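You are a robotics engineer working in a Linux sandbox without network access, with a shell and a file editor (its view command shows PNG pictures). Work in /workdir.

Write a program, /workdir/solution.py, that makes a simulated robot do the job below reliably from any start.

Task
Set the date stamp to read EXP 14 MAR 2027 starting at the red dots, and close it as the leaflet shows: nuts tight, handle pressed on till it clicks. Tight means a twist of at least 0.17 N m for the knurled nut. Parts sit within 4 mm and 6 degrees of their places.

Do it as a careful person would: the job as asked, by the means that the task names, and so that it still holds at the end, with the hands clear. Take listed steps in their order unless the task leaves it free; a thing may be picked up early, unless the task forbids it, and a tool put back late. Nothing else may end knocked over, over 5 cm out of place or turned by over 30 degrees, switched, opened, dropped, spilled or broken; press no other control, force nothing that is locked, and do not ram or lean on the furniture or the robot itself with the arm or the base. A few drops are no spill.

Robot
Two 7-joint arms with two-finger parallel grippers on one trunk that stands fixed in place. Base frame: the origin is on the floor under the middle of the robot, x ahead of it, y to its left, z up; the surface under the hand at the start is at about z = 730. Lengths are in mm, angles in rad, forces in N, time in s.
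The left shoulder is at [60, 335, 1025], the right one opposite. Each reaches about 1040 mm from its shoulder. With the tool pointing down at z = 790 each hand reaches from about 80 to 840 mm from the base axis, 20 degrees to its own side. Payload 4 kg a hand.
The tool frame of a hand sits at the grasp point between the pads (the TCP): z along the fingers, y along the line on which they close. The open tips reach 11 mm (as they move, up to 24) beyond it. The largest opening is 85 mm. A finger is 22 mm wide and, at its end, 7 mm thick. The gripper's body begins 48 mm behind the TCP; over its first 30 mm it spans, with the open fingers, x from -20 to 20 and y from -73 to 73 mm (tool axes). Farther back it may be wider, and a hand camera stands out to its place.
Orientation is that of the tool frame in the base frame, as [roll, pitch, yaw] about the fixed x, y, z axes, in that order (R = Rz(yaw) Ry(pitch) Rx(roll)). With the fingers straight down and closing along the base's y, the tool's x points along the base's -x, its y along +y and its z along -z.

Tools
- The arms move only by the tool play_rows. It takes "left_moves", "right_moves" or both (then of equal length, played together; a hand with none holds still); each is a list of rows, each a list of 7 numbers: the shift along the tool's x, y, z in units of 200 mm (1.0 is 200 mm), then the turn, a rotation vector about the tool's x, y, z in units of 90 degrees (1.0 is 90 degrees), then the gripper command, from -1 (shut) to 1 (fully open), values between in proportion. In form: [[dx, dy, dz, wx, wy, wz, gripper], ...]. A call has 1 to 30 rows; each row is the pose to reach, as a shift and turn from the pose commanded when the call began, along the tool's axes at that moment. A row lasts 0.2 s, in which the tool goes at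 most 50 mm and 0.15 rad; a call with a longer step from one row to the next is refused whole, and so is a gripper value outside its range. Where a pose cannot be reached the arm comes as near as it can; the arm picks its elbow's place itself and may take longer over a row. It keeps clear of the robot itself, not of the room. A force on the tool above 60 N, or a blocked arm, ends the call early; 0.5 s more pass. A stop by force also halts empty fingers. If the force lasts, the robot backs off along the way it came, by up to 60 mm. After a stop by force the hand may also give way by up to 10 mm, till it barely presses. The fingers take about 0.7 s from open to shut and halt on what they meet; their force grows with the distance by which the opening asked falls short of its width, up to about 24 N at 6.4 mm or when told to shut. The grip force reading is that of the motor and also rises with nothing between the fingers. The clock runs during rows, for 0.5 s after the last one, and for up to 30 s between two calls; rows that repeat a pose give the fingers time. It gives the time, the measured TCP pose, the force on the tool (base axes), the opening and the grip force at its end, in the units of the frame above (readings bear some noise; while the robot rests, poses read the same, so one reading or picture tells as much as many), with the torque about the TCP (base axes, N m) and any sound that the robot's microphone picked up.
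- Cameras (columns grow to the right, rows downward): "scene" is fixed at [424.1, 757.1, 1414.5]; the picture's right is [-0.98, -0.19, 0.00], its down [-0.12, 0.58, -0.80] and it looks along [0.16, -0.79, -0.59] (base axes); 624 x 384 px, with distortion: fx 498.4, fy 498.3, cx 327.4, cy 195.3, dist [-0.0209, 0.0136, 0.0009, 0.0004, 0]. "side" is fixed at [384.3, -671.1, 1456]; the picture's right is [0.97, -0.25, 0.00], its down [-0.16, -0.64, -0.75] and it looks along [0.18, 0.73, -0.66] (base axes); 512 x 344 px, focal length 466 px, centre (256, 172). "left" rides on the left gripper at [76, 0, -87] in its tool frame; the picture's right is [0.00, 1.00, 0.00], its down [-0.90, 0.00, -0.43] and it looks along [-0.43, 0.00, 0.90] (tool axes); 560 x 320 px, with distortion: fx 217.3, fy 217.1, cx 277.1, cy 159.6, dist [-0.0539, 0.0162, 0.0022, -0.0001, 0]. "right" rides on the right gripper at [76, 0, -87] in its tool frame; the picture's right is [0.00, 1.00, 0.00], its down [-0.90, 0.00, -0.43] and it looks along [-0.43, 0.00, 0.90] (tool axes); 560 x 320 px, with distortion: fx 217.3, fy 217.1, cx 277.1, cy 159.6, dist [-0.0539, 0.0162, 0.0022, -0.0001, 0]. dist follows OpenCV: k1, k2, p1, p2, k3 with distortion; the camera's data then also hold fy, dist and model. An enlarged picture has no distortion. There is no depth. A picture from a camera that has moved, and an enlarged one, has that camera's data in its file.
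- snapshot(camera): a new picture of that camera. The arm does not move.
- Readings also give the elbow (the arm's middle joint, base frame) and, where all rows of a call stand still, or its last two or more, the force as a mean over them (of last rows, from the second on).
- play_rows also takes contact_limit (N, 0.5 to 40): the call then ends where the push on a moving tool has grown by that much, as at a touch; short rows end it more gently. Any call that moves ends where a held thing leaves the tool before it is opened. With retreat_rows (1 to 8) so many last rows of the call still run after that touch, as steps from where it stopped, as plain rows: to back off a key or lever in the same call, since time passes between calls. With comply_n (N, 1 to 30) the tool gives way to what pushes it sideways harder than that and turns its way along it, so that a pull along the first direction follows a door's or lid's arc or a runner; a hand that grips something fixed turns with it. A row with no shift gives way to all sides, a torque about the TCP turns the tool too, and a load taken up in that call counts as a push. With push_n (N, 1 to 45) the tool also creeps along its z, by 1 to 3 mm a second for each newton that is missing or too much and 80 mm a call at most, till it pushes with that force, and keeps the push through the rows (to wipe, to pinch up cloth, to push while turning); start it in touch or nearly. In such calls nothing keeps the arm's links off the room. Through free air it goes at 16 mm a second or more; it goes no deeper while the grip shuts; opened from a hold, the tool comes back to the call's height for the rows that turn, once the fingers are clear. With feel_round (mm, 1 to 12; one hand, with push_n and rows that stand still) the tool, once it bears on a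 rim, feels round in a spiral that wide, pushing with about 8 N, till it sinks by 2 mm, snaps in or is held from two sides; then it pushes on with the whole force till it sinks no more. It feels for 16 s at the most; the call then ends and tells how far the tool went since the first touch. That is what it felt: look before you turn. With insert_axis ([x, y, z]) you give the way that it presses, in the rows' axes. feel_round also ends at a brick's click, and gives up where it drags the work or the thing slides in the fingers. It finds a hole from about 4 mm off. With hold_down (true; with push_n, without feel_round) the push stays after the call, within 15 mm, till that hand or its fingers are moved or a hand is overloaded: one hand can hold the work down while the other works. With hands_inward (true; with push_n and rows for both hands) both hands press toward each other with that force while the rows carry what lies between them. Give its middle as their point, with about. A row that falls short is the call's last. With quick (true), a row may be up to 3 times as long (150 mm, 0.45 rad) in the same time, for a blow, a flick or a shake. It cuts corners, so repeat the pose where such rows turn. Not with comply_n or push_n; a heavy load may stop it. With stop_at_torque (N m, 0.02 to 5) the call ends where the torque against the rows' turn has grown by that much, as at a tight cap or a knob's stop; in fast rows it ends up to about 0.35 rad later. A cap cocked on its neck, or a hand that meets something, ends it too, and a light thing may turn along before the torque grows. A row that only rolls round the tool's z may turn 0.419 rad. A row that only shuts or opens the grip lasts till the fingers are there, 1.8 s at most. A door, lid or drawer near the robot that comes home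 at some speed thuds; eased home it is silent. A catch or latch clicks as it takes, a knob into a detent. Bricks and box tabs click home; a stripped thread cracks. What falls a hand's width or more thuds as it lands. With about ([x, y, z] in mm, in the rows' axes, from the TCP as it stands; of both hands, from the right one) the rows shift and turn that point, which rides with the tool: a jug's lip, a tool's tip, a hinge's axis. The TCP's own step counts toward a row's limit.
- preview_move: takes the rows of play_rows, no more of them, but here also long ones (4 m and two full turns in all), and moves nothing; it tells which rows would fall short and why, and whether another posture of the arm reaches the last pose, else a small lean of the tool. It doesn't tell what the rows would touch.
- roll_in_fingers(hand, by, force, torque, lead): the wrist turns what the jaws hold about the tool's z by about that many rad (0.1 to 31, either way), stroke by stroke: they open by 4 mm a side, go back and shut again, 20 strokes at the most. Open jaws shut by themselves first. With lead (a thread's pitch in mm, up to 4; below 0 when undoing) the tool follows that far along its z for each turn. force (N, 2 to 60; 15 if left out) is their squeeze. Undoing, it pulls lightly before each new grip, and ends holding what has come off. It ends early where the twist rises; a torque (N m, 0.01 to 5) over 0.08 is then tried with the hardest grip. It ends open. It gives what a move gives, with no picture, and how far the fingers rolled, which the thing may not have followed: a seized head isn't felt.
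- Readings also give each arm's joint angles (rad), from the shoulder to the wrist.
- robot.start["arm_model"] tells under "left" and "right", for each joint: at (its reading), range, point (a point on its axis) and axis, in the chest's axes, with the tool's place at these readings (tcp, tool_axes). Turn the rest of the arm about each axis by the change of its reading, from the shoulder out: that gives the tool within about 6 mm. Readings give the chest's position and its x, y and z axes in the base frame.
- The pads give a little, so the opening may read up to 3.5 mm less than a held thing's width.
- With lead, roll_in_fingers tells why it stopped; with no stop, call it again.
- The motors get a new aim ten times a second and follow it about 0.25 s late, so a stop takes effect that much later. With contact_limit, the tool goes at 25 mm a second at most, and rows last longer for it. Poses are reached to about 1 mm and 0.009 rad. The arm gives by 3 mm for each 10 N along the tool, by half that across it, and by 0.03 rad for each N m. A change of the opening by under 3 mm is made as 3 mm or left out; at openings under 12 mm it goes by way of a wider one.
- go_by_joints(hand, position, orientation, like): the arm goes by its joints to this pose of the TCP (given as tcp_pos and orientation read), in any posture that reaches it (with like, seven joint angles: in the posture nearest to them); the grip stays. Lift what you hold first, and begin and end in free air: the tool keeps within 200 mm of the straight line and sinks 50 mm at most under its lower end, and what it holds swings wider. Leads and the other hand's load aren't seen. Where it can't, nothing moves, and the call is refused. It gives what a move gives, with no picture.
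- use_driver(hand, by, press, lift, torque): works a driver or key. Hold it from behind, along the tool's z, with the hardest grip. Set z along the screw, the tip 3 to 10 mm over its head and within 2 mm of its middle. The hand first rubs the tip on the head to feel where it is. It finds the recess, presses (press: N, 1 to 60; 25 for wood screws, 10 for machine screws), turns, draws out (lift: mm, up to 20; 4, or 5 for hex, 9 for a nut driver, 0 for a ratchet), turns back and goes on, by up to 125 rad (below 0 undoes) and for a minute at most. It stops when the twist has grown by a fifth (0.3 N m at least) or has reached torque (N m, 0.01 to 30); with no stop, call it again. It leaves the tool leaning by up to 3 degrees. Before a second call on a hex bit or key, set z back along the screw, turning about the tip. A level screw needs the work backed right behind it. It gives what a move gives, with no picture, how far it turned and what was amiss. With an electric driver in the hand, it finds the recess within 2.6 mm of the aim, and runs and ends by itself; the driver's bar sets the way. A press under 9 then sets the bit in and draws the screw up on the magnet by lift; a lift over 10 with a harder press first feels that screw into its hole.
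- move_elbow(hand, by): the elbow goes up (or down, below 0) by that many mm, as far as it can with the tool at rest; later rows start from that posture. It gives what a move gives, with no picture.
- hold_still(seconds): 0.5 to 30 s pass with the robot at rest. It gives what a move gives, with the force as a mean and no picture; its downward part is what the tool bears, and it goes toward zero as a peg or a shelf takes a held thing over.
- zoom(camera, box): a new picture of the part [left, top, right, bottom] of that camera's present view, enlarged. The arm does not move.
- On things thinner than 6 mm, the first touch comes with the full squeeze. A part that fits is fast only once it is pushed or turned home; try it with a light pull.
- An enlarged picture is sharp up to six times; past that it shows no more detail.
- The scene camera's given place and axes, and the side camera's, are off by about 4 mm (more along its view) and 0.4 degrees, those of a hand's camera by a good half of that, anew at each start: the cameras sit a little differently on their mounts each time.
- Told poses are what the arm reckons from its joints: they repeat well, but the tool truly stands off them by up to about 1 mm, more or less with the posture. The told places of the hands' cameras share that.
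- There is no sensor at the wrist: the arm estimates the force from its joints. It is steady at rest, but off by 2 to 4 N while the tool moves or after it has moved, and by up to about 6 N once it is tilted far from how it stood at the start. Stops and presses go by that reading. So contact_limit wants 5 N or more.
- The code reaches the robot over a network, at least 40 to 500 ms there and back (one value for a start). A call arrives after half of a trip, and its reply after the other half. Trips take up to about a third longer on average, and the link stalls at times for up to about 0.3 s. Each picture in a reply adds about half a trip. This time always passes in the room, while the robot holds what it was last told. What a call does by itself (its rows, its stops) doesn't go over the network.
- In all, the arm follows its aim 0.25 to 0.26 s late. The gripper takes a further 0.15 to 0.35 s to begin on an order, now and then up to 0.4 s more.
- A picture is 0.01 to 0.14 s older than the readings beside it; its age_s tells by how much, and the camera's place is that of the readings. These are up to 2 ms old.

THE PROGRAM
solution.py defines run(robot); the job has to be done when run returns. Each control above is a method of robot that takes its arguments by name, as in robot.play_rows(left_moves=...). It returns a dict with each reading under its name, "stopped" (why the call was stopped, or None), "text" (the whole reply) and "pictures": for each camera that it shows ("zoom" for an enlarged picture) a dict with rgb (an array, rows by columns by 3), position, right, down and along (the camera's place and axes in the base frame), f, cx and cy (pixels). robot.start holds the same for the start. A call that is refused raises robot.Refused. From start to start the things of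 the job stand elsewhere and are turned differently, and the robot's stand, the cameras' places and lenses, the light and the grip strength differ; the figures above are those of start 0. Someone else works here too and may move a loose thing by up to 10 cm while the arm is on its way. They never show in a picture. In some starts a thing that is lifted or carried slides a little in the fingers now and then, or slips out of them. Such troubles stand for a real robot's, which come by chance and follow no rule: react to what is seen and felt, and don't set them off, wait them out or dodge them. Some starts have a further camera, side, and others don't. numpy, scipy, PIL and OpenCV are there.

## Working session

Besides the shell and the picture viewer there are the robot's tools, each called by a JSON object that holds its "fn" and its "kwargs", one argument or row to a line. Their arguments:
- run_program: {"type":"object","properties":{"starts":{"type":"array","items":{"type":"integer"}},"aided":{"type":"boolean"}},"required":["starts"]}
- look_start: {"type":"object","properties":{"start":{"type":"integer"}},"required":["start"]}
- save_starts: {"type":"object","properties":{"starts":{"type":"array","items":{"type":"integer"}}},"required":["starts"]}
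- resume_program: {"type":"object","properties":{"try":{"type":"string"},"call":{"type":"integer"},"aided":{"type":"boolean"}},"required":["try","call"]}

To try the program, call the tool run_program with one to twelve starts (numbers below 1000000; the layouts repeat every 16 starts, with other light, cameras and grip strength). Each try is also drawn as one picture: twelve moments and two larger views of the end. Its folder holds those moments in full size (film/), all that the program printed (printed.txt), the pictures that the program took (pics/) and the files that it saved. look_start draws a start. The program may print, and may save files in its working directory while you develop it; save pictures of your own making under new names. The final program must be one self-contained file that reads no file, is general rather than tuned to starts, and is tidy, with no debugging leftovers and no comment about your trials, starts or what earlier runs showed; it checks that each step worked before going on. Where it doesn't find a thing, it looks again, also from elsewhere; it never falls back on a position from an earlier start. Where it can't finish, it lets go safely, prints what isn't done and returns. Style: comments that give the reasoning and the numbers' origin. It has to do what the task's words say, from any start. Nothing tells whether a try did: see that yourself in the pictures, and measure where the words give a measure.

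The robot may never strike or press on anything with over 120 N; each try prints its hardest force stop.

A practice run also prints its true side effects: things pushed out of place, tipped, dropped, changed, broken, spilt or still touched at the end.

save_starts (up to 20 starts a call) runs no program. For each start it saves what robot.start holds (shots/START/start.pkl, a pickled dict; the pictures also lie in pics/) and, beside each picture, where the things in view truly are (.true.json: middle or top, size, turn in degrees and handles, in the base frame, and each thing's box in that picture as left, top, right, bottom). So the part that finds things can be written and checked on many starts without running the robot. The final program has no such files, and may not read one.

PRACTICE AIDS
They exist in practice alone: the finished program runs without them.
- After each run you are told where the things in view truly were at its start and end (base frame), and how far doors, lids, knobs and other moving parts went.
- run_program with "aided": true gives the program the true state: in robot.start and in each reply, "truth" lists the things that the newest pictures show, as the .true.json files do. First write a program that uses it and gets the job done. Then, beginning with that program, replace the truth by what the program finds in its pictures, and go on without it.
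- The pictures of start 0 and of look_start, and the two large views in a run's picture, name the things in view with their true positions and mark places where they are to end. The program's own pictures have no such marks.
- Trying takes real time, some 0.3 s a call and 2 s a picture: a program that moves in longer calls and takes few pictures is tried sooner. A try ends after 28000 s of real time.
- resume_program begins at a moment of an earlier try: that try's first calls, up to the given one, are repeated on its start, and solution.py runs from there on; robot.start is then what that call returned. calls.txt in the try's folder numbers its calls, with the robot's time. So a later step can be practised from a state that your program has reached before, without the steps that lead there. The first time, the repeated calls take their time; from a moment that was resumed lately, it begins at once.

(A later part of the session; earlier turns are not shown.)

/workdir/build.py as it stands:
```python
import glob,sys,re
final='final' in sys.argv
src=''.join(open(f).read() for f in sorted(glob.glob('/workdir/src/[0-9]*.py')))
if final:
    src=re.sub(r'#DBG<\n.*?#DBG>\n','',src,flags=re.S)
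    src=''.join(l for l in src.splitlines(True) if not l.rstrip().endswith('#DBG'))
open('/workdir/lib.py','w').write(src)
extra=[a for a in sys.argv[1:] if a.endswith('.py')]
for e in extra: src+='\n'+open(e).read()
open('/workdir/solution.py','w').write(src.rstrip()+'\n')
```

```bash
cd /workdir; cat src/80_handling.py src/90_job.py; cat lg.py resume.txt
```

```text
# ---------------------------------------------------------------- taking parts and putting them down

PICK_GAPS = (8, 5.5, 3.5)        # room beside each pad on the way to a part, the most that neighbours allow
LEAVE_GAPS = (4,)
TOUCH = 8.0                      # N; the force reading is off by up to 6 N


class Handler(Bench):
    """Gets a loose part into the fingers, in a grasp in which it can be fitted."""

    def __init__(self, robot):
        super().__init__(robot)
        self.lost_at = None           # where a part was last seen before it went missing

    def by_turn(self):
        """The arms, the one that is at work first."""
        return sorted(self.arms, key=lambda arm: arm is not self.active)

    def choose(self, kind):
        """The handiest loose part of a kind, searched for ever more widely if none is known."""
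        for search in range(4):
            known = [thing for thing in self.things if thing.kind is kind]
            # a label that is nowhere to be seen must be on a block that has tipped over
            known = known or [thing for thing in self.things if thing.kind in TIPPED and kind.label is not None
                              and thing.kind.half[0] == kind.half[0] and self.lost_at is None]
            if known:
                self.lost_at = None
                return min(known, key=lambda thing: (not on_board(self.frame, at(thing.pose)), gap(thing.pose, self.frame)))
            if self.lost_at is not None:
                place, self.lost_at = carry(inv(self.frame), self.lost_at)[:2], None
                self.survey(np.clip(place + [(0, 0), (-70, 60), (-70, -60), (70, -60), (70, 60)], (-330, -200), (330, 110)))
            else:
                self.survey_board(20 * search - 30)
        raise Trouble(f"no {kind.name} was found")

    def miss(self, thing, why):
        """Strike a part off the list, to be looked for again."""
        self.things = [other for other in self.things if other is not thing]
        self.lost_at = at(thing.pose)
        return Missed(f"the {thing.kind.name} {why}")

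    def inspect(self, thing):
        """Look at a part and its neighbours from close by. Returns the part as it is now."""
        point, size = at(thing.pose), thing.kind.half.max()
        found = self.take_stock([self.go_look(point, 180 + 2.5 * size).picture(point, 120 + 1.5 * size)])
        near = [new for new in found if gap(new.pose, thing.pose) < 20]
        if not near:
            raise self.miss(thing, "is not where it was")
        return min(near, key=lambda new: gap(new.pose, thing.pose))

    def fit_for(self, arm, kind, grasp, goal):
        """The tool's pose and opening with which this arm can fit a part in this grasp, or None."""
        return reach_for(arm, kind, grasp, goal, self.obstacles(margin=0), LEAVE_GAPS)

    def holds(self, kind, t, *others):
        """The pairs of arm and grasp that suit a part at pose t and, if any are given, at one of the other poses."""
        also = {grasp for other in others for grasp in usable(kind, other)}
        return [(arm, grasp) for grasp in usable(kind, t) if grasp in also or not others for arm in self.by_turn()]

    def ways_to_take(self, thing, holds, t=None):
        """Those of the holds (arm, grasp) in which a part can be taken, where it is or at the pose t,
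        each with the tool's pose and the opening."""
        boxes = self.obstacles(thing)
        for arm, grasp in holds:
            reach = reach_for(arm, thing.kind, grasp, thing.pose if t is None else t, boxes, PICK_GAPS)
            if reach:
                yield arm, grasp, *reach

    def spots(self, thing):
        """Free places on the board in front of the frame or beside it, those with room all round first."""
        places = carry(self.frame, cells((-250, -170, BOARD), (250, 90, BOARD), 20))
        boxes = self.obstacles(thing)[2:]
        room = np.min([box.distance(places + 10 * Z) for box in boxes], 0)
        stretch = np.max([np.linalg.norm((places - arm.shoulder)[:, :2], axis=1) for arm in self.arms], 0)
        cost = 6 * np.maximum(0, 65 - room) + np.abs(stretch - 600) + 0.3 * np.linalg.norm(places - at(self.frame), axis=1)
        chosen = []
        for k in np.argsort(cost):
            if room[k] > 38 and all(np.linalg.norm(places[k] - other) > 55 for other in chosen):
                chosen.append(places[k])
        return chosen[:8]

    def places(self, thing, rests, wanted):
        """Poses on free spots of the board, lying in one of the ways rests, from which a part could be taken
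        in one of the holds wanted (None: in any)."""
        for spot, angle, rest in product(self.spots(thing), range(0, 360, 45), rests):
            t = shift(*spot) @ turn(Z, heading(self.frame) + rad(angle)) @ rest
            if wanted is None or any(self.ways_to_take(thing, wanted, t)):
                yield t

    def restage(self, thing, rests, wanted):
        """A way to take a part so that it can be put down at one of those places, and the places; or None."""
        ways = list(islice(self.ways_to_take(thing, self.holds(thing.kind, thing.pose, *rests)), 12))
        places = self.places(thing, rests, wanted) if ways else []
        for t in places:
            for way in ways:
                if way[1] in usable(thing.kind, t) and any(self.ways_to_take(thing, [way[:2]], t)):
                    return way, chain([t], places)
        return None

    def plan(self, thing, fitting):
        """The next move with a part: the way to take it and, unless it can go straight into the stamp, places to leave it.
        fitting: the holds in which it could be fitted; None if the part is not yet known by its label."""
        kind = thing.kind
        if lean(thing.pose) < 0.2:
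            way = next(self.ways_to_take(thing, fitting), None)
            move = (way, None) if way else self.restage(thing, [kind.resting(np.eye(4))], fitting)
        else:
            # A quarter turn takes a grasp that leans by 45 degrees, so a part on its head goes on its side first.
            turns = [turn(axis, rad(angle)) for axis in (X, Y) for angle in (90, -90)] if lean(thing.pose) > 2.4 else [np.eye(4)]
            rests = [kind.resting(t) for t in turns]
            # if the hand cannot lean that way here, the part is first moved as it lies
            move = (self.restage(thing, rests, fitting if len(rests) == 1 else None)
                    or self.restage(thing, [kind.resting(pose(thing.pose[:3, :3]))], self.holds(kind, thing.pose, *rests)))
        if move is None:
            raise Trouble(f"the {kind.name} cannot be taken where it is")
        return move

    def fetch(self, kind, goal):
        """Take a part of this kind so that it can be fitted at the pose goal. Returns the arm."""
        fitting = [(arm, grasp) for arm, grasp in self.holds(kind, goal) if grasp.fits and self.fit_for(arm, kind, grasp, goal)]
        if not fitting:
            raise Trouble(f"the {kind.name}'s place is out of reach")
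        for _ in range(6):
            thing = self.inspect(self.choose(kind))
            if thing.kind is kind or thing.kind in TIPPED:
                way, places = self.plan(thing, fitting if thing.kind is kind else None)
                self.pick(thing, *way)
                if places is None:
                    return way[0]
                self.put_down(way[0], places)
        raise Missed(f"the {kind.name} could not be got into the right grasp")

    def close_up(self, arm, kind, t):
        return arm.picture(at(t), max(70, 1.4 * kind.half[0]))

    def pick(self, thing, arm, grasp, tool, opening):
        """Take a part. It is looked at before each move towards it, since someone may shift it."""
        kind = thing.kind
        self.link.log("pick", kind.name, arm.name, at(thing.pose).round(1), at(tool).round(1), np.degrees([heading(tool), tool_lean(tool)]).round(), opening, (six(grasp.pose)[:3]).round(1))  #DBG
        arm.set_fingers(opening)
        self.travel(arm, hover(tool))
        for down in (False, True):
            seen = refit([self.close_up(arm, kind, thing.pose)], kind, thing.pose, np.multiply(FLAT, (2, 2, 0, 0, 0, 1 / kind.half.max())))
            self.link.log("seen", seen and ((at(seen.pose) - at(thing.pose)).round(2), round(np.degrees(six(seen.pose @ inv(thing.pose))[5]), 2), round(seen.match, 2)))  #DBG
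            if seen is None or gap(seen.pose, thing.pose) > (3.5 if down else 7):
                raise self.miss(thing, "has moved")
            # a round part's turn does not matter
            spin = inv(seen.pose) @ pose(thing.pose[:3, :3], at(seen.pose)) if len(kind.spins) > 2 and lean(thing.pose) < 0.3 else np.eye(4)
            tool, thing.pose = seen.pose @ spin @ inv(thing.pose) @ tool, seen.pose @ spin
            if not down:
                arm.steer(backed(tool, 20), 15)
                if arm.steer(tool, 5, contact_limit=TOUCH)["stopped"]:
                    raise self.miss(thing, "cannot be reached: the fingers touch something")
        if gap(tool, arm.now) > 1:
            arm.steer(tool)
        if abs(arm.set_fingers(0) - grasp.width) > 4:
            raise self.miss(thing, "is not between the pads as it should be")
        self.things.remove(thing)
        # the pads centre the part between them and square it up
        off = carry(inv(arm.now), at(tool)) * (1, 0, 1)
        arm.held, arm.grasp = Thing(kind, shift(*off) @ inv(grasp.pose)), grasp
        self.close_up(arm, kind, thing.pose)  #DBG
        arm.slide(LIFT * Z, 12)

    def see_held(self, arm, picture):
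        """Measure how the part sits in the fingers now: it may have slid along the pads or turned between them."""
        kind, tool = arm.held.kind, arm.now
        axes = np.c_[unit(np.cross(tool[:3, 1], Z)), tool[:3, 1], Z]
        seen = refit([picture], kind, tool @ arm.held.pose, (2, 0.5, 0, 0, 0, 0.03 if kind is PLATE else 0), axes)
        self.link.log("held", seen and (((at(seen.pose) - at(tool @ arm.held.pose)) @ axes).round(2), np.degrees(six(seen.pose @ inv(tool @ arm.held.pose))[3:] @ axes).round(2), round(seen.match, 2)))  #DBG
        if seen is None:
            raise Missed(f"the {kind.name} does not sit in the fingers as it should")
        arm.held.pose = inv(tool) @ seen.pose

    def put_down(self, arm, places):
        """Put the held part down at the first of these poses that the arm can get to."""
        kind = arm.held.kind
        for place in places:
            reach = arm.grasp in usable(kind, place) and reach_for(arm, kind, arm.grasp, place, self.obstacles(), PICK_GAPS)
            if reach:
                tool, opening = reach
                self.link.log("put", at(place).round(1), np.degrees([heading(tool), tool_lean(tool)]).round())  #DBG
                with suppress(Blocked):
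                    self.travel(arm, raised(tool, LIFT))
                    break
        else:
            raise Trouble(f"there is no place to put the {kind.name} down")
        place = tool @ inv(arm.grasp.pose)
        self.see_held(arm, self.close_up(arm, kind, arm.now @ arm.held.pose))
        tool = place @ inv(arm.held.pose)
        arm.steer(raised(tool, 12), 12)
        if arm.steer(raised(tool, -2), 4, contact_limit=TOUCH)["stopped"]:
            arm.slide(0.5 * Z)
        self.things.append(Thing(kind, place))
        self.let_go(arm, opening)

    def let_go(self, arm, opening, lift=LIFT):
        arm.held = None
        arm.set_fingers(opening)
        start = arm.order
        arm.play([backed(start, 8), backed(start, 20), raised(hover(start), lift - LIFT)])


# ---------------------------------------------------------------- the job

TEXT = ["EXP", "1", "4", "MAR", "2", "0", "2", "7"]


class Job(Handler):
    """The leaflet's steps."""

    def line_up(self, arm, goal, lift=LIFT):
        """Bring the held part over its place and measure part and frame in one picture, so that the
        camera's errors cancel. Returns the tool's pose that puts the part there, and the opening to leave it."""
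        kind = arm.held.kind
        tool, opening = self.fit_for(arm, kind, arm.grasp, goal)
        self.travel(arm, raised(tool, lift))
        self.see_held(arm, self.close_up(arm, kind, arm.now @ arm.held.pose))
        picture = arm.picture(at(goal), 130)
        hiders = [box for thing in self.fitted + [Thing(kind, arm.now @ arm.held.pose)] for box in thing.boxes()]
        frame, share = fit_edges([picture], FRAME_EDGES, self.frame, (1, 1, 0, 0, 0, 0.003), (2, 1.2, 0.8), hiders=hiders)
        change = frame @ inv(self.frame) if share > 0.5 else np.eye(4)
        self.link.log("local", (carry(change, at(goal)) - at(goal)).round(2), round(np.degrees(heading(change)), 2), round(share, 2))  #DBG
        return change @ tool @ inv(arm.grasp.pose) @ inv(arm.held.pose), opening

    def set_type(self, arm, goal):
        """Lower a block into the slot a little short of its place, then slide it up to its neighbour."""
        kind = arm.held.kind
        tool, opening = self.line_up(arm, goal)
        along, across = self.frame[:3, 0], self.frame[:3, 1]
        short, heights = (0, (38, 33, 30)) if kind is WEDGE else (3.5, (34, 22, 14.5, 7.5))
        self.lower(arm, tool, heights, -1.5, 2.5, [shift(*short * along + aside * across) for aside in (0, 0.5, -0.5, 1, -1, 1.6, -1.6)])
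        arm.slide(0.8 * Z - (short + 0.5) * along if short else 0.3 * Z, 2)
        self.link.log("slid", (inv(self.frame)[:3, :3] @ (at(arm.now) - at(tool))).round(2))  #DBG
        t = arm.now @ arm.held.pose
        self.let_go(arm, opening)
        seen = refit([self.close_up(arm, kind, t)], kind, t, (2, 0.5, 2, 0, 0, 0), self.frame[:3, :3])
        self.link.log("check", seen and ((inv(goal) @ seen.pose)[:3, 3].round(2), round(seen.match, 2)))  #DBG
        self.fitted.append(Thing(kind, goal))

    def lower(self, arm, tool, heights, until, good, offsets):
        """Lower the held part towards the tool pose, through these heights and on to the height until.
        Where it sticks higher than good, lift it a little and try the next of the offsets. Returns the height."""
        for offset in offsets:
            aim = offset @ tool
            for height in heights:
                if arm.steer(raised(aim, height), 6, contact_limit=TOUCH)["stopped"]:
                    break
            else:
                arm.steer(raised(aim, until), 3, contact_limit=TOUCH)
            proud = arm.now[2, 3] - tool[2, 3]
            self.link.log("seat", (inv(self.frame)[:3, :3] @ (at(arm.now) - at(aim))).round(2))  #DBG
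            if proud < good:
                return proud
            arm.slide(6 * Z)
            heights = [proud + 2.5] + [height for height in heights if height < proud]
        raise Trouble(f"the {arm.held.kind.name} does not go into its place")

    def ring(self, radius):
        return [np.eye(4)] + [shift(*point) for size in (radius, 2 * radius) for point in circle(0, size, 6)[[0, 3, 1, 4, 2, 5], :3]]

    def set_plate(self, arm, goal):
        tool, opening = self.line_up(arm, goal)
        self.lower(arm, tool, (38, 32, 28), -1.5, 2.5, self.ring(1.2))
        self.let_go(arm, opening)
        self.close_up(arm, PLATE, goal)
        self.fitted.append(Thing(PLATE, goal))

    def twist(self, arm, centre, most, torque, step):
        turned = 0
        while turned < most - 0.01:
            arm.set_fingers(34)
            need = min(most - turned, 30 * step, 5.6) - arm.room_to_roll(centre, 1)
            if need > 0:
                arm.roll(centre, -min(need, arm.room_to_roll(centre, -1), 4.1), 0.4)
                need = min(most - turned, 30 * step, 5.6) - arm.room_to_roll(centre, 1)
                if need > 0.3 and arm.room_to_roll(centre, -1) > 0.3:
                    arm.roll(centre, -min(need, arm.room_to_roll(centre, -1)), 0.4)
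            self.see_nut(arm, centre)
            arm.set_fingers(0)
            angle = min(most - turned, arm.room_to_roll(centre, 1), 30 * step)
            if arm.roll(centre, angle, step, stop_at_torque=torque)["stopped"]:
                return True
            turned += angle
        return False

    def see_nut(self, arm, centre):
        seen = refit([self.close_up(arm, NUT, shift(*centre))], NUT, shift(*centre), (0.01, 0.01, 2, 0, 0, 0))
        self.link.log("nut", seen and (carry(inv(self.frame), at(seen.pose)).round(2), round(seen.match, 2)), "tool", carry(inv(self.frame), carry(arm.now, (0, 0, self.deep))).round(2))  #DBG
        if seen:
            centre[2] = seen.pose[2, 3]
        now = carry(arm.now, (0, 0, self.deep))
        if np.linalg.norm(now - centre) > 1.0:
            arm.steer(shift(*centre - now) @ arm.now)

    def set_nut(self, arm, goal):
        tool, opening = self.line_up(arm, goal)
        proud = self.lower(arm, tool, (30, 23, 18), 3, 10, self.ring(1.2))
        centre = carry(tool, at(arm.held.pose)) + proud * Z
        self.deep = arm.held.pose[2, 3]
        arm.held = None
        first = not any(thing.kind is NUT for thing in self.fitted)
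        self.twist(arm, centre, 4.5 * 2 * np.pi, 0.2, 0.4)
        if not first:
            self.probe(arm, centre, 0.2)
        arm.set_fingers(34)
        self.see_nut(arm, centre)
        self.let_go(arm, 34)
        self.fitted.append(Thing(NUT, shift(*centre)))

    def probe(self, arm, centre, most):
        for stroke in range(12):
            arm.set_fingers(34)
            arm.roll(centre, -min(4, arm.room_to_roll(centre, -1)), 0.4)
            self.see_nut(arm, centre)
            base = arm.read("torque")[2]
            arm.set_fingers(0)
            row = [arm.read("torque")[2] - base]
            while arm.room_to_roll(centre, 1) > 0.25 and row[-1] < most:
                arm.roll(centre, 0.2, 0.1)
                row.append(arm.read("torque")[2] - base)
            self.link.log("probe", round(float(base), 2), " ".join(f"{t:.2f}" for t in row))
            if row[-1] >= most:
                return

    def tighten(self, most):
        for nut in [thing for thing in self.fitted if thing.kind is NUT]:
            boxes = [box for box in self.obstacles() if box.distance(at(nut.pose)) > 0]
            arm, grasp, (tool, opening) = next((arm, grasp, reach) for arm, grasp in self.holds(NUT, nut.pose) if grasp.fits
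                                               and (reach := reach_for(arm, NUT, grasp, nut.pose, boxes, (5,))))
            arm.set_fingers(opening)
            self.travel(arm, hover(tool))
            arm.steer(backed(tool, 20), 15)
            arm.steer(tool, 5, contact_limit=TOUCH)
            self.deep = inv(grasp.pose)[2, 3]
            self.probe(arm, at(nut.pose), most)
            self.let_go(arm, 34)

    def set_handle(self, arm, goal):
        tool, opening = self.line_up(arm, goal)
        self.lower(arm, tool, (30, 24, 19), -1.5, 13, self.ring(1.2))
        self.close_up(arm, HANDLE, arm.now @ arm.held.pose)
        top = carry(arm.now @ arm.held.pose, (0, 0, 34.5))
        self.let_go(arm, opening)
        self.close_up(arm, HANDLE, goal)
        arm.set_fingers(0)
        tool = shift(*top) @ pose(tool[:3, :3]) @ shift(z=-24.5)
        arm.steer(raised(tool, 6))
        arm.steer(raised(tool, -4), 2, contact_limit=TOUCH)
        for force in (12, 20, 30, 45):
            arm.play([arm.order] * 8, push_n=force)
            self.link.log("pressed", force, arm.now[2, 3] - 24.5 - goal[2, 3] - 34.5)
        arm.slide(50 * Z)
        arm.set_fingers(60)
        self.close_up(arm, HANDLE, goal)

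    def back_off(self):
        """After a miss: get the hand up and empty."""
        arm = self.active
        if arm.held:
            self.lost_at = carry(arm.now, at(arm.held.pose))
        arm.held = None
        arm.set_fingers(max(arm.opening, 40))
        arm.slide(30 * Z)

    def step(self, kind, place, fit):
        goal = self.frame @ shift(*place)
        for _ in range(6):
            try:
                return fit(self.fetch(kind, goal), goal)
            except Missed as miss:
                print(f"Trying again: {miss}.")
                self.link.log("MISSED", miss)  #DBG
                self.back_off()
        raise Trouble(f"the {kind.name} could not be fitted")

    def steps(self):
        end = -SLOT_END
        for name in TEXT:
            half = BLOCKS[name].half[0]
            yield BLOCKS[name], (end + half + 0.3, 0, 0), self.set_type
            end += 2 * half
        yield WEDGE, ((end + SLOT_END) / 2, 0, TYPE_TOP - 14), self.set_type
        yield PLATE, (0, 0, TYPE_TOP + 5), self.set_plate
        for x in STUDS:
            yield NUT, (x, 0, TYPE_TOP + 10 + 6.5), self.set_nut
        yield HANDLE, (0, 0, TYPE_TOP + 10 + 34.5), self.set_handle
#DBG<

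    def checkpoint(self, done):
        import pickle
        robot, logf = self.link.robot, self.link.logf
        self.link.robot = self.link.logf = None
        names = {id(k): n for n, k in KINDS.items()}
        state = dict(done=done, calls=self.link.calls, frame=self.frame, active=self.active and self.active.name,
                     arms=[{k: v for k, v in vars(a).items() if k not in ("link", "held", "grasp")} for a in self.arms],
                     things=[(names[id(t.kind)], t.pose) for t in self.things], fitted=[(names[id(t.kind)], t.pose) for t in self.fitted])
        pickle.dump(state, open(f"ck{done:02d}.pkl", "wb"))
        self.link.robot, self.link.logf = robot, logf
        self.link.log(f"== done {done} at call {self.link.calls}")


KINDS = {**BLOCKS, "t14": TIPPED[0], "t28": TIPPED[1], "wedge": WEDGE, "nut": NUT, "handle": HANDLE, "plate": PLATE}


def restore(robot, file=None):
    import pickle, glob
    if file is None:      # the checkpoint whose hands stand where the robot's do
        def far(f):
            s = pickle.load(open(f, "rb"))
            return sum(np.linalg.norm(at(a["order"]) - robot.start[a["name"] + "_tcp_pos"]) for a in s["arms"])
        file = min([f for r in open("/workdir/resume.txt").read().split() for f in glob.glob(f"/workdir/runs/{r}/ck*.pkl")], key=far)
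    s = pickle.load(open(file, "rb"))
    job = Job.__new__(Job)
    job.link = Link(robot)
    job.link.calls = s["calls"]
    job.arms = []
    for a in s["arms"]:
        arm = Arm.__new__(Arm)
        vars(arm).update(a, link=job.link, held=None, grasp=None)
        job.arms.append(arm)
    job.frame, job.lost_at = s["frame"], None
    job.active = next((a for a in job.arms if a.name == s["active"]), None)
    job.things, job.fitted = ([Thing(KINDS[n], t) for n, t in s[k]] for k in ("things", "fitted"))
    job.link.log("restored", file)
    return job, s["done"]
#DBG>


def run(robot):
    if robot.start["clock"] > 0:
        job, done = restore(robot)
    else:
        job, done = Job(robot), 0
        job.find_frame()
        job.survey_board()
        job.checkpoint(0)
    for k, step in enumerate(job.steps()):
        if k >= done:
            if step[0] is HANDLE:
                job.tighten(0.35)
                job.tighten(0.35)
            job.step(*step)
            job.checkpoint(k + 1)
import sys,re
# lg.py RUN [from [to]] [-v]: the log, without call lines unless -v
a=[x for x in sys.argv[1:] if x!='-v']; v='-v' in sys.argv
lo=int(a[1]) if len(a)>1 else 0; hi=int(a[2]) if len(a)>2 else 10**9; n=0
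for l in open(f'/workdir/runs/{a[0]}/log.txt'):
    m=re.match(r'  \[(\d+)\]',l)
    if m: n=int(m[1])
    if lo<=n<=hi and (v or not m) and not l.startswith('cal '):
        l=re.sub(r'np\.float\d+\(([^)]*)\)|array\((\[[^]]*\])\)',lambda k:k[1] or k[2],l.strip()); l=re.sub(r' +',' ',l).replace(', ',',').replace('[ ','[').replace(' ]',']').replace(' ,',',')
        print((l if m else f'{n}: {l}')[:420])
015_start3 016_start3
```

```bash
cd /workdir; nproc; free -g | head -2; python3 build.py
```

```text
2
               total        used        free      shared  buff/cache   available
Mem:               3           0           3           0           0           3
```

{"fn": "run_program", "kwargs": {
  "starts": [3,4,12,0,8,2]
}}

```text
start 3: the program ran to its end; ended at 1372 s after 973 calls; force stops 0; side effects: none; picture: runs/018_start3/film.png
truly, at the start (base frame, mm): expiry type block middle [729.0, 51.0, 758.0], turned 104.0 degrees; figure one type block middle [282.0, -59.0, 758.0], turned 49.0 degrees; figure four type block middle [437.0, -98.0, 758.0], turned -46.0 degrees; march type block middle [327.0, -146.0, 758.0], turned -154.0 degrees; figure two type block middle [696.0, -10.0, 758.0], turned -46.0 degrees; figure zero type block middle [633.0, -17.0, 758.0], turned 145.0 degrees; figure two type block middle [437.0, 32.0, 758.0], turned 137.0 degrees; figure seven type block middle [608.0, -140.0, 758.0], turned -121.0 degrees; brass wedge middle [640.0, -82.0, 756.0], turned -54.0 degrees; clear back plate middle [598.0, 123.0, 755.0], turned 171.0 degrees; knurled nut middle [327.0, 168.0, 748.0], turned 86.0 degrees; knurled nut middle [397.0, 56.0, 748.0], turned 75.0 degrees; stamp handle middle [755.0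, 144.0, 757.0], turned 87.0 degrees; leaflet middle [575.0, 284.0, 875.0], turned 0.0 degrees; green work board middle [575.0, 120.0, 740.0], turned 0.0 degrees; stamp frame middle [575.0, 45.0, 772.0], turned 0.0 degrees
truly, at the end (base frame, mm): expiry type block middle [511.0, 45.0, 760.0], turned 0.0 degrees; figure one type block middle [533.0, 45.0, 760.0], turned 0.0 degrees; figure four type block middle [547.0, 45.0, 760.0], turned 0.0 degrees; march type block middle [568.0, 45.0, 760.0], turned 0.0 degrees; figure two type block middle [589.0, 45.0, 760.0], turned 0.0 degrees; figure zero type block middle [603.0, 45.0, 760.0], turned 0.0 degrees; figure two type block middle [617.0, 44.0, 760.0], turned 0.0 degrees; figure seven type block middle [631.0, 44.0, 760.0], turned 0.0 degrees; brass wedge middle [645.0, 45.0, 763.0], turned 180.0 degrees; clear back plate middle [576.0, 45.0, 790.0], turned 180.0 degrees; knurled nut middle [669.0, 45.0, 793.0], turned -174.0 degrees; knurled nut middle [481.0, 45.0, 793.0], turned -80.0 degrees; stamp handle middle [576.0, 45.0, 822.0], turned 48.0 degrees; stamp frame middle [575.0, 45.0, 772.0], turned 0.0 degrees; green work board middle [575.0, 120.0, 740.0], turned 0.0 degrees; figure five type block middle [540.0, -85.0, 758.0], turned 3.0 degrees
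truly, parts that move: door lever turns from 0 (shut) to 40 (open) degrees: -0 at the start, -0 to -0 on the way, -0 at the end
Trying again: the EXP does not sit in the fingers as it should.
Trying again: the wedge has moved.

start 4: the program ran to its end; ended at 1561 s after 838 calls; force stops 0; side effects: none; picture: runs/018_start4/film.png
truly, at the start (base frame, mm): expiry type block middle [793.0, -115.0, 758.0], turned -163.0 degrees; figure one type block middle [298.0, -142.0, 758.0], turned -145.0 degrees; figure four type block middle [505.0, -85.0, 758.0], turned 70.0 degrees; march type block middle [449.0, -126.0, 758.0], turned 177.0 degrees; figure two type block middle [763.0, 48.0, 758.0], turned -112.0 degrees; figure zero type block middle [668.0, 90.0, 758.0], turned 123.0 degrees; figure two type block middle [632.0, -46.0, 758.0], turned 81.0 degrees; figure seven type block middle [333.0, 48.0, 758.0], turned -88.0 degrees; brass wedge middle [739.0, -137.0, 756.0], turned -171.0 degrees; clear back plate middle [575.0, 140.0, 755.0], turned 0.0 degrees; knurled nut middle [314.0, 191.0, 748.0], turned 148.0 degrees; knurled nut middle [411.0, 60.0, 748.0], turned 68.0 degrees; stamp handle middle [739.0, 101.0, 757.0], turned -155.0 degrees; figure five type block middle [540.0, -85.0, 758.0], turned 3.0 degrees; leaflet middle [575.0, 284.0, 875.0], turned 0.0 degrees; green work board middle [575.0, 120.0, 740.0], turned 0.0 degrees
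truly, at the end (base frame, mm): expiry type block middle [513.0, 45.0, 760.0], turned -1.0 degrees; figure one type block middle [535.0, 45.0, 760.0], turned -1.0 degrees; figure four type block middle [549.0, 44.0, 760.0], turned 0.0 degrees; march type block middle [570.0, 44.0, 760.0], turned 0.0 degrees; figure two type block middle [619.0, 45.0, 760.0], turned 0.0 degrees; figure zero type block middle [605.0, 44.0, 760.0], turned 0.0 degrees; figure two type block middle [591.0, 44.0, 760.0], turned 0.0 degrees; figure seven type block middle [633.0, 44.0, 760.0], turned 0.0 degrees; brass wedge middle [647.0, 45.0, 763.0], turned 0.0 degrees; clear back plate middle [576.0, 44.0, 790.0], turned 0.0 degrees; knurled nut middle [670.0, 44.0, 793.0], turned -90.0 degrees; knurled nut middle [482.0, 45.0, 793.0], turned -130.0 degrees; stamp handle middle [576.0, 44.0, 821.0], turned 45.0 degrees; stamp frame middle [576.0, 45.0, 772.0], turned 0.0 degrees; green work board middle [575.0, 120.0, 740.0], turned 0.0 degrees; figure five type block middle [540.0, -85.0, 758.0], turned 3.0 degrees
truly, parts that move: door lever turns from 0 (shut) to 40 (open) degrees: -0 at the start, -0 to -0 on the way, -0 at the end

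start 12: the program crashed; ended at 426 s after 232 calls; force stops 0; side effects: none; picture: runs/018_start12/film.png
truly, at the start (base frame, mm): expiry type block middle [669.0, -75.0, 758.0], turned -38.0 degrees; figure one type block middle [347.0, -9.0, 758.0], turned 160.0 degrees; figure four type block middle [465.0, 12.0, 758.0], turned -79.0 degrees; march type block middle [651.0, -124.0, 758.0], turned -137.0 degrees; figure two type block middle [884.0, 68.0, 758.0], turned -46.0 degrees; figure zero type block middle [512.0, -175.0, 758.0], turned -35.0 degrees; figure two type block middle [445.0, 88.0, 758.0], turned -31.0 degrees; figure seven type block middle [373.0, -118.0, 758.0], turned 34.0 degrees; brass wedge middle [834.0, -100.0, 756.0], turned 155.0 degrees; clear back plate middle [625.0, 90.0, 755.0], turned 0.0 degrees; knurled nut middle [367.0, 120.0, 748.0], turned -59.0 degrees; knurled nut middle [394.0, 47.0, 748.0], turned -175.0 degrees; stamp handle middle [853.0, 24.0, 757.0], turned 159.0 degrees; leaflet middle [625.0, 234.0, 875.0], turned 0.0 degrees; figure five type block middle [590.0, -135.0, 758.0], turned 3.0 degrees; stamp frame middle [625.0, -5.0, 772.0], turned 0.0 degrees
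truly, at the end (base frame, mm): expiry type block middle [562.0, -5.0, 760.0], turned 0.0 degrees; figure one type block middle [583.0, -6.0, 760.0], turned 1.0 degrees; figure four type block middle [597.0, -5.0, 760.0], turned 0.0 degrees; march type block middle [618.0, -5.0, 760.0], turned 0.0 degrees; figure two type block middle [884.0, 68.0, 758.0], turned -46.0 degrees; figure zero type block middle [653.0, -5.0, 760.0], turned 0.0 degrees; figure two type block middle [639.0, -6.0, 760.0], turned 0.0 degrees; figure seven type block middle [373.0, -118.0, 758.0], turned 34.0 degrees; brass wedge middle [834.0, -100.0, 756.0], turned 155.0 degrees; clear back plate middle [625.0, 90.0, 755.0], turned 0.0 degrees; knurled nut middle [367.0, 120.0, 748.0], turned -59.0 degrees; knurled nut middle [394.0, 47.0, 748.0], turned -175.0 degrees; stamp handle middle [853.0, 24.0, 757.0], turned 159.0 degrees; figure three type block middle [865.0, -55.0, 758.0], turned 0.0 degrees; may type block middle [790.0, -145.0, 758.0], turned -5.0 degrees; stamp frame middle [625.0, -5.0, 772.0], turned 0.0 degrees
truly, parts that move: door lever turns from 0 (shut) to 40 (open) degrees: -0 at the start, -0 to -0 on the way, -0 at the end
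Trying again: the EXP has moved.
Traceback (most recent call last):
  File "solution.py", line 1713, in run
    job.step(*step)
    ~~~~~~~~^^^^^^^
  File "solution.py", line 1640, in step
    return fit(self.fetch(kind, goal), goal)
               ~~~~~~~~~~^^^^^^^^^^^^
  File "solution.py", line 1396, in fetch
    way, places = self.plan(thing, fitting if thing.kind is kind else None)
                  ~~~~~~~~~^^^^^^^^^^^^^^^^^^^^^^^^^^^^^^^^^^^^^^^^^^^^^^^^
  File "solution.py", line 1385, in plan
    raise Trouble(f"the {kind.name} cannot be taken where it is")
<run_path>.Trouble: the 2 cannot be taken where it is

start 0: the program crashed; ended at 377 s after 229 calls; force stops 0; side effects: none; picture: runs/018_start0/film.png
truly, at the start (base frame, mm): expiry type block middle [659.0, -268.0, 758.0], turned -38.0 degrees; figure one type block middle [650.0, -100.0, 758.0], turned -10.0 degrees; figure four type block middle [553.0, -260.0, 758.0], turned 112.0 degrees; march type block middle [508.0, -7.0, 758.0], turned -164.0 degrees; figure two type block middle [707.0, -149.0, 758.0], turned -24.0 degrees; figure zero type block middle [497.0, 248.0, 758.0], turned 35.0 degrees; figure two type block middle [631.0, 81.0, 758.0], turned 61.0 degrees; figure seven type block middle [750.0, 313.0, 758.0], turned -7.0 degrees; brass wedge middle [665.0, 285.0, 756.0], turned 176.0 degrees; clear back plate middle [772.0, 55.0, 755.0], turned 102.0 degrees; knurled nut middle [794.0, 320.0, 748.0], turned 83.0 degrees; knurled nut middle [797.0, 214.0, 748.0], turned -61.0 degrees; stamp handle middle [757.0, -116.0, 757.0], turned 86.0 degrees; figure five type block middle [565.0, 60.0, 758.0], turned -87.0 degrees; may type block middle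 [555.0, -140.0, 758.0], turned -95.0 degrees; figure three type block middle [645.0, -215.0, 758.0], turned -90.0 degrees
truly, at the end (base frame, mm): expiry type block middle [696.0, 89.0, 760.0], turned -90.0 degrees; figure one type block middle [696.0, 67.0, 760.0], turned -90.0 degrees; figure four type block middle [696.0, 53.0, 760.0], turned -90.0 degrees; march type block middle [696.0, 32.0, 760.0], turned -90.0 degrees; figure two type block middle [707.0, -149.0, 758.0], turned -24.0 degrees; figure zero type block middle [497.0, 248.0, 758.0], turned 35.0 degrees; figure two type block middle [696.0, 11.0, 760.0], turned -90.0 degrees; figure seven type block middle [750.0, 313.0, 758.0], turned -7.0 degrees; brass wedge middle [665.0, 285.0, 756.0], turned 176.0 degrees; clear back plate middle [772.0, 55.0, 755.0], turned 102.0 degrees; knurled nut middle [794.0, 320.0, 748.0], turned 83.0 degrees; knurled nut middle [797.0, 214.0, 748.0], turned -61.0 degrees; stamp handle middle [757.0, -116.0, 757.0], turned 86.0 degrees; figure five type block middle [565.0, 60.0, 758.0], turned -87.0 degrees; stamp frame middle [696.0, 25.0, 772.0], turned -90.0 degrees; green work board middle [770.0, 25.0, 740.0], turned -90.0 degrees
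Traceback (most recent call last):
  File "solution.py", line 1713, in run
    job.step(*step)
    ~~~~~~~~^^^^^^^
  File "solution.py", line 1640, in step
    return fit(self.fetch(kind, goal), goal)
               ~~~~~~~~~~^^^^^^^^^^^^
  File "solution.py", line 1396, in fetch
    way, places = self.plan(thing, fitting if thing.kind is kind else None)
                  ~~~~~~~~~^^^^^^^^^^^^^^^^^^^^^^^^^^^^^^^^^^^^^^^^^^^^^^^^
  File "solution.py", line 1385, in plan
    raise Trouble(f"the {kind.name} cannot be taken where it is")
<run_path>.Trouble: the 0 cannot be taken where it is

start 8: the program crashed; ended at 233 s after 124 calls; force stops 0; side effects: none; picture: runs/018_start8/film.png
truly, at the start (base frame, mm): expiry type block middle [625.0, -116.0, 758.0], turned 45.0 degrees; figure one type block middle [503.0, 197.0, 758.0], turned 144.0 degrees; figure four type block middle [702.0, -368.0, 737.0], turned -123.0 degrees; march type block middle [792.0, 161.0, 758.0], turned 97.0 degrees; figure two type block middle [718.0, -305.0, 758.0], turned -119.0 degrees; figure zero type block middle [515.0, -165.0, 758.0], turned 154.0 degrees; figure two type block middle [498.0, 255.0, 758.0], turned -114.0 degrees; figure seven type block middle [580.0, 189.0, 758.0], turned 20.0 degrees; brass wedge middle [582.0, 69.0, 756.0], turned 156.0 degrees; clear back plate middle [790.0, -25.0, 755.0], turned -90.0 degrees; knurled nut middle [781.0, 260.0, 748.0], turned 176.0 degrees; knurled nut middle [727.0, 180.0, 748.0], turned -132.0 degrees; stamp handle middle [757.0, -255.0, 757.0], turned -28.0 degrees; may type block middle [555.0, -190.0, 758.0], turned -95.0 degrees; figure three type block middle [645.0, -265.0, 758.0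], turned -90.0 degrees; figure five type block middle [565.0, 10.0, 758.0], turned -87.0 degrees
truly, at the end (base frame, mm): expiry type block middle [695.0, 38.0, 760.0], turned -90.0 degrees; figure one type block middle [695.0, 16.0, 760.0], turned -90.0 degrees; figure four type block middle [702.0, -368.0, 737.0], turned -123.0 degrees; march type block middle [792.0, 161.0, 758.0], turned 97.0 degrees; figure two type block middle [718.0, -305.0, 758.0], turned -119.0 degrees; figure zero type block middle [515.0, -165.0, 758.0], turned 154.0 degrees; figure two type block middle [498.0, 255.0, 758.0], turned -114.0 degrees; figure seven type block middle [580.0, 189.0, 758.0], turned 20.0 degrees; brass wedge middle [582.0, 69.0, 756.0], turned 156.0 degrees; clear back plate middle [790.0, -25.0, 755.0], turned -90.0 degrees; knurled nut middle [781.0, 260.0, 748.0], turned 176.0 degrees; knurled nut middle [727.0, 180.0, 748.0], turned -132.0 degrees; stamp handle middle [757.0, -255.0, 757.0], turned -28.0 degrees; figure three type block middle [645.0, -265.0, 758.0], turned -90.0 degrees; orange t-shirt middle [760.0, -478.0, 752.0], its own corners (two of the hem, then the upper outer ends) [[783.0, -529.0, 733.0], [754.0, -474.0, 732.0], [822.0, -446.0, 731.0], [645.0, -522.0, 731.0]], the middle of its top edge [725.0, -433.0, 732.0], 22% lying open; may type block middle [555.0, -190.0, 758.0], turned -95.0 degrees
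Traceback (most recent call last):
  File "solution.py", line 1713, in run
    job.step(*step)
    ~~~~~~~~^^^^^^^
  File "solution.py", line 1640, in step
    return fit(self.fetch(kind, goal), goal)
               ~~~~~~~~~~^^^^^^^^^^^^
  File "solution.py", line 1396, in fetch
    way, places = self.plan(thing, fitting if thing.kind is kind else None)
                  ~~~~~~~~~^^^^^^^^^^^^^^^^^^^^^^^^^^^^^^^^^^^^^^^^^^^^^^^^
  File "solution.py", line 1385, in plan
    raise Trouble(f"the {kind.name} cannot be taken where it is")
<run_path>.Trouble: the tipped block cannot be taken where it is

start 2: the program crashed; ended at 390 s after 239 calls; force stops 0; side effects: none; picture: runs/018_start2/film.png
truly, at the start (base frame, mm): expiry type block middle [513.0, -263.0, 758.0], turned -21.0 degrees; figure one type block middle [625.0, 120.0, 758.0], turned -44.0 degrees; figure four type block middle [607.0, -106.0, 758.0], turned 66.0 degrees; march type block middle [507.0, 66.0, 758.0], turned 164.0 degrees; figure two type block middle [629.0, 78.0, 758.0], turned -68.0 degrees; figure zero type block middle [508.0, -100.0, 758.0], turned -172.0 degrees; figure two type block middle [720.0, 337.0, 745.0], turned -90.0 degrees; figure seven type block middle [794.0, 208.0, 758.0], turned 53.0 degrees; brass wedge middle [496.0, -219.0, 756.0], turned -155.0 degrees; clear back plate middle [749.0, 11.0, 755.0], turned -86.0 degrees; knurled nut middle [807.0, 272.0, 748.0], turned 15.0 degrees; knurled nut middle [716.0, 197.0, 748.0], turned -115.0 degrees; stamp handle middle [714.0, -143.0, 757.0], turned 77.0 degrees; may type block middle [555.0, -140.0, 758.0], turned -95.0 degrees; figure three type block middle [645.0, -215.0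, 758.0], turned -90.0 degrees; figure five type block middle [565.0, 60.0, 758.0], turned -87.0 degrees
truly, at the end (base frame, mm): expiry type block middle [695.0, 89.0, 760.0], turned -90.0 degrees; figure one type block middle [695.0, 68.0, 760.0], turned -90.0 degrees; figure four type block middle [694.0, 53.0, 760.0], turned -91.0 degrees; march type block middle [695.0, 32.0, 760.0], turned -91.0 degrees; figure two type block middle [694.0, 11.0, 760.0], turned -91.0 degrees; figure zero type block middle [695.0, -3.0, 760.0], turned -90.0 degrees; figure two type block middle [720.0, 337.0, 745.0], turned -90.0 degrees; figure seven type block middle [794.0, 208.0, 758.0], turned 52.0 degrees; brass wedge middle [496.0, -219.0, 756.0], turned -155.0 degrees; clear back plate middle [749.0, 11.0, 755.0], turned -86.0 degrees; knurled nut middle [807.0, 272.0, 748.0], turned 15.0 degrees; knurled nut middle [716.0, 197.0, 748.0], turned -116.0 degrees; stamp handle middle [714.0, -143.0, 757.0], turned 77.0 degrees; figure five type block middle [565.0, 60.0, 758.0], turned -87.0 degrees; stamp frame middle [695.0, 25.0, 772.0], turned -90.0 degrees; green work board middle [770.0, 25.0, 740.0], turned -90.0 degrees
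Trying again: the 2 is not where it was.
Traceback (most recent call last):
  File "solution.py", line 1713, in run
    job.step(*step)
    ~~~~~~~~^^^^^^^
  File "solution.py", line 1640, in step
    return fit(self.fetch(kind, goal), goal)
               ~~~~~~~~~~^^^^^^^^^^^^
  File "solution.py", line 1396, in fetch
    way, places = self.plan(thing, fitting if thing.kind is kind else None)
                  ~~~~~~~~~^^^^^^^^^^^^^^^^^^^^^^^^^^^^^^^^^^^^^^^^^^^^^^^^
  File "solution.py", line 1385, in plan
    raise Trouble(f"the {kind.name} cannot be taken where it is")
<run_path>.Trouble: the tipped block cannot be taken where it is
```

```bash
cd /workdir; python3 lg.py 018_start3 | awk -F: '$1>330' | cut -c1-230 | head -120
```

```text
332: seat [-0.26 0.83 0.9]
333: slid [-0.26 0.83 0.9]
336: check ([-0.08,0.59,1.07],0.91)
336: == done 9 at call 336
338: stock plate[601,123,748]/0:0.93
338: pick plate right [600.8 123. 747.9] [600.8 123. 781.9] [81. 0.] 24.0 [-0. -0. 34.]
341: seen ([-0.81,0.16,0.],-0.04,0.91)
344: seen ([-0.13,0.04,0.],-0.07,0.89)
350: held ([-0.85,0.02,0.],[-0.,0.,0.32],0.63)
351: local [0.19 -0.41 0.] 0.02 0.81
355: seat [1.17 -0.24 4.2]
358: seat [-0.03 0.55 0.]
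361: == done 10 at call 361
363: stock nut[399,56,749]/0:1.00
363: pick nut right [398.8 56.4 749.4] [398.8 56.4 770.4] [49. 0.] 40.0 [-0. 0. 21.]
366: seen ([-0.29,-0.21,0.],0.18,0.82)
369: seen ([-0.09,0.15,0.],-0.73,0.99)
374: held ([-0.27,0.,-0.],[0.,0.,0.],1.0)
375: local [0. 0. 0.] 0.0 0.09
379: seat [0.21 1.06 16.7]
382: seat [0.71 -0.24 16.]
385: seat [1.00e-02 1.16e+00 1.64e+01]
388: seat [0.51 0.22 16.6]
391: seat [1.31 -0. 6.4]
395: nut ([-93.6,-0.3,37.26],0.51) tool [-94.54 -1.04 36.1]
402: nut ([-94.,-0.,37.32],0.52) tool [-94.3 0.24 37.2]
406: nut None tool [-93.58 -0.16 37.1]
407: == done 11 at call 407
409: stock nut[328,169,749]/0:1.00
409: pick nut left [328.4 168.7 749.4] [328.4 168.7 770.4] [4. 0.] 40.0 [-0. 0. 21.]
414: seen ([-0.98,-0.8,0.],12.06,0.61)
417: seen ([0.61,0.23,0.],-0.0,0.66)
423: held ([-0.68,0.03,0.],[0.,0.,0.],0.75)
424: local [-0.17 0.08 0.] 0.0 0.76
428: seat [0.7 -0.02 6.2]
432: nut ([94.22,0.11,35.78],0.52) tool [94.03 -0.13 36.8]
438: nut ([93.46,0.23,37.9],0.52) tool [94.01 -0.21 35.1]
461: probe 0.06 0.00 -0.06 -0.15 0.10 -0.05 -0.19 0.03 -0.04 0.02 -0.01 -0.02 0.01 0.17 0.02 -0.06 0.06 0.11 0.06 -0.04 0.09 0.03 0.10
464: nut None tool [93.26 0.11 36.9]
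485: probe 0.29 -0.02 -0.16 -0.25 -0.26 -0.09 -0.09 -0.22 -0.19 -0.22 -0.33 -0.10 -0.07 -0.16 0.00 -0.12 0.05 -0.06 -0.01 -0.29 -0.37
488: nut None tool [93.96 0.37 38.3]
496: probe 0.08 -0.01 0.13 -0.05 -0.04 0.11 0.08 0.15 0.20
498: nut None tool [94.32 0.62 38.]
499: == done 12 at call 499
504: nut ([-93.96,0.11,36.],0.5) tool [-93.48 -0.16 37.26]
533: probe 0.02 0.00 0.10 0.09 0.11 -0.02 0.15 0.12 0.19 -0.03 0.04 0.09 0.09 -0.10 0.14 0.13 0.27 -0.04 0.00 -0.05 -0.06 -0.01 0.11 0.04 0.19 0.09 0.11 0.05 -0.03
536: nut None tool [-94.22 -0.12 36.36]
555: probe 0.11 0.00 0.02 -0.05 -0.03 -0.13 0.05 0.10 0.04 0.10 0.18 0.05 0.03 -0.05 -0.10 -0.13 -0.15 -0.01 0.04 0.03
558: nut None tool [-93.73 0.9 36.96]
579: probe 0.18 0.03 0.07 0.04 0.05 -0.17 -0.11 -0.12 -0.01 -0.01 0.08 0.04 0.04 -0.07 -0.04 -0.05 0.06 0.02 0.06 -0.12 -0.01
582: nut ([-94.,0.,35.9],0.48) tool [-94.44 -0.33 35.46]
603: probe -0.02 -0.01 0.19 0.15 0.03 0.33 0.15 -0.01 0.06 0.24 0.15 0.19 0.09 0.17 0.08 0.05 0.04 0.25 0.06 0.14 0.20 0.01
606: nut None tool [-94.22 -0.58 35.46]
627: probe 0.07 -0.06 -0.15 -0.05 -0.11 0.25 0.05 0.04 0.08 -0.04 -0.07 0.08 -0.04 0.01 -0.06 0.02 -0.13 -0.23 0.15 0.01 0.21 0.13
630: nut ([-94.,0.,34.99],0.49) tool [-9.422e+01 -8.000e-02 3.506e+01]
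650: probe 0.15 -0.01 -0.11 0.06 -0.10 -0.18 -0.12 -0.15 -0.11 -0.07 -0.06 -0.13 -0.07 -0.28 -0.15 -0.25 -0.06 -0.25 -0.21 0.04 -0.16
653: nut ([-94.,0.,34.23],0.54) tool [-94.47 -0.56 36.06]
675: probe 0.15 0.01 -0.10 -0.02 0.01 -0.15 -0.07 -0.01 -0.07 -0.05 -0.11 0.01 -0.07 -0.03 0.15 -0.06 -0.19 -0.12 -0.05 -0.13 -0.12 0.07
678: nut ([-9.354e+01,-7.000e-02,3.281e+01],0.52) tool [-93.58 -0.66 33.46]
693: probe -0.13 -0.01 0.07 0.14 0.22 0.19 0.26 0.25 0.20 0.26 0.14 0.12 0.19 0.33 0.38
701: nut None tool [94.05 -0.37 37.86]
728: probe -0.02 -0.01 -0.06 0.18 0.05 0.15 0.21 0.08 0.28 0.03 0.15 0.02 0.23 0.16 0.19 0.23 0.08 0.21 0.23 0.19 0.08 0.03 0.13 0.03 0.13 0.00 0.06 -0.05
731: nut ([9.384e+01,9.000e-02,3.492e+01],0.48) tool [93.74 0.14 38.36]
749: probe 0.06 -0.03 0.05 0.11 0.07 0.10 0.03 0.10 0.01 0.12 0.09 0.10 0.10 0.14 0.14 0.09 0.15 0.37
756: nut ([-93.94,0.29,31.7],0.55) tool [-94.78 0.33 32.96]
785: probe 0.28 0.01 0.03 -0.05 -0.03 -0.01 0.02 0.24 0.12 0.15 0.12 0.13 0.03 -0.15 0.31 0.12 0.08 0.11 0.17 -0.01 -0.07 0.17 0.22 -0.19 0.18 0.24 -0.04 0.06 0.12
788: nut ([-94.,-0.,31.61],0.44) tool [-93.41 -0.53 33.06]
794: probe 0.08 -0.03 0.25 0.23 0.09 0.44
802: nut ([9.383e+01,8.000e-02,3.501e+01],0.54) tool [94.19 0.1 35.06]
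829: probe 0.21 -0.02 -0.12 -0.03 -0.07 0.04 -0.06 0.05 0.04 -0.12 0.01 -0.13 -0.29 -0.13 -0.01 -0.04 -0.16 -0.19 -0.14 -0.17 -0.27 -0.06 0.05 0.14 -0.16 0.08 -0.05 0.10
832: nut ([94.26,-0.14,33.16],0.62) tool [93.75 -0.14 35.46]
854: probe 0.0 -0.02 0.11 0.11 0.31 0.08 0.08 0.03 0.26 -0.05 -0.06 -0.02 0.04 0.11 0.10 0.14 0.19 0.26 0.05 0.10 0.11 0.05
857: nut ([9.383e+01,8.000e-02,3.301e+01],0.7) tool [94.2 -0.29 32.36]
873: probe 0.06 0.06 0.09 -0.16 0.13 0.22 0.23 0.14 0.05 0.14 0.20 0.12 0.12 0.26 0.26 -0.13 0.39
877: stock handle[755,145,759]/84:0.81
877: pick handle left [754.8 145.2 758.6] [724.8 132.4 776.4] [23. 39.] 52.0 [-14.3 0. 34.3]
880: seen ([-0.84,-0.42,0.],-0.04,0.85)
883: seen ([1.91,0.37,0.],-0.47,0.84)
887: put [454.9 -114.5 777.4] [-120. 45.]
887: refused it found no way there; nothing moved
888: refused it found no way there; nothing moved
888: refused it found no way there; nothing moved
889: refused it found no way there; nothing moved
889: put [454.9 -114.5 777.4] [-120. 45.]
889: refused it found no way there; nothing moved
890: refused it found no way there; nothing moved
890: refused it found no way there; nothing moved
891: refused it found no way there; nothing moved
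891: put [454.9 -114.5 777.4] [-120. 45.]
891: refused it found no way there; nothing moved
892: refused it found no way there; nothing moved
892: refused it found no way there; nothing moved
893: refused it found no way there; nothing moved
893: put [454.9 -114.5 777.4] [-120. 45.]
893: refused it found no way there; nothing moved
894: refused it found no way there; nothing moved
894: refused it found no way there; nothing moved
895: refused it found no way there; nothing moved
895: put [454.9 -114.5 777.4] [-120. 45.]
895: refused it found no way there; nothing moved
896: refused it found no way there; nothing moved
896: refused it found no way there; nothing moved
897: refused it found no way there; nothing moved
897: put [454.9 -114.5 777.4] [-120. 45.]
897: refused it found no way there; nothing moved
898: refused it found no way there; nothing moved
898: refused it found no way there; nothing moved
899: refused it found no way there; nothing moved
899: put [454.9 -114.5 777.4] [-120. 45.]
899: refused it found no way there; nothing moved
900: refused it found no way there; nothing moved
900: refused it found no way there; nothing moved
901: refused it found no way there; nothing moved
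901: put [454.9 -114.5 777.4] [-120. 45.]
901: refused it found no way there; nothing moved
902: refused it found no way there; nothing moved
902: refused it found no way there; nothing moved
903: refused it found no way there; nothing moved
903: put [454.9 -54.5 777.4] [15. 45.]
905: held ([2.35,0.39,-0.],[0.,0.,0.],0.86)
```

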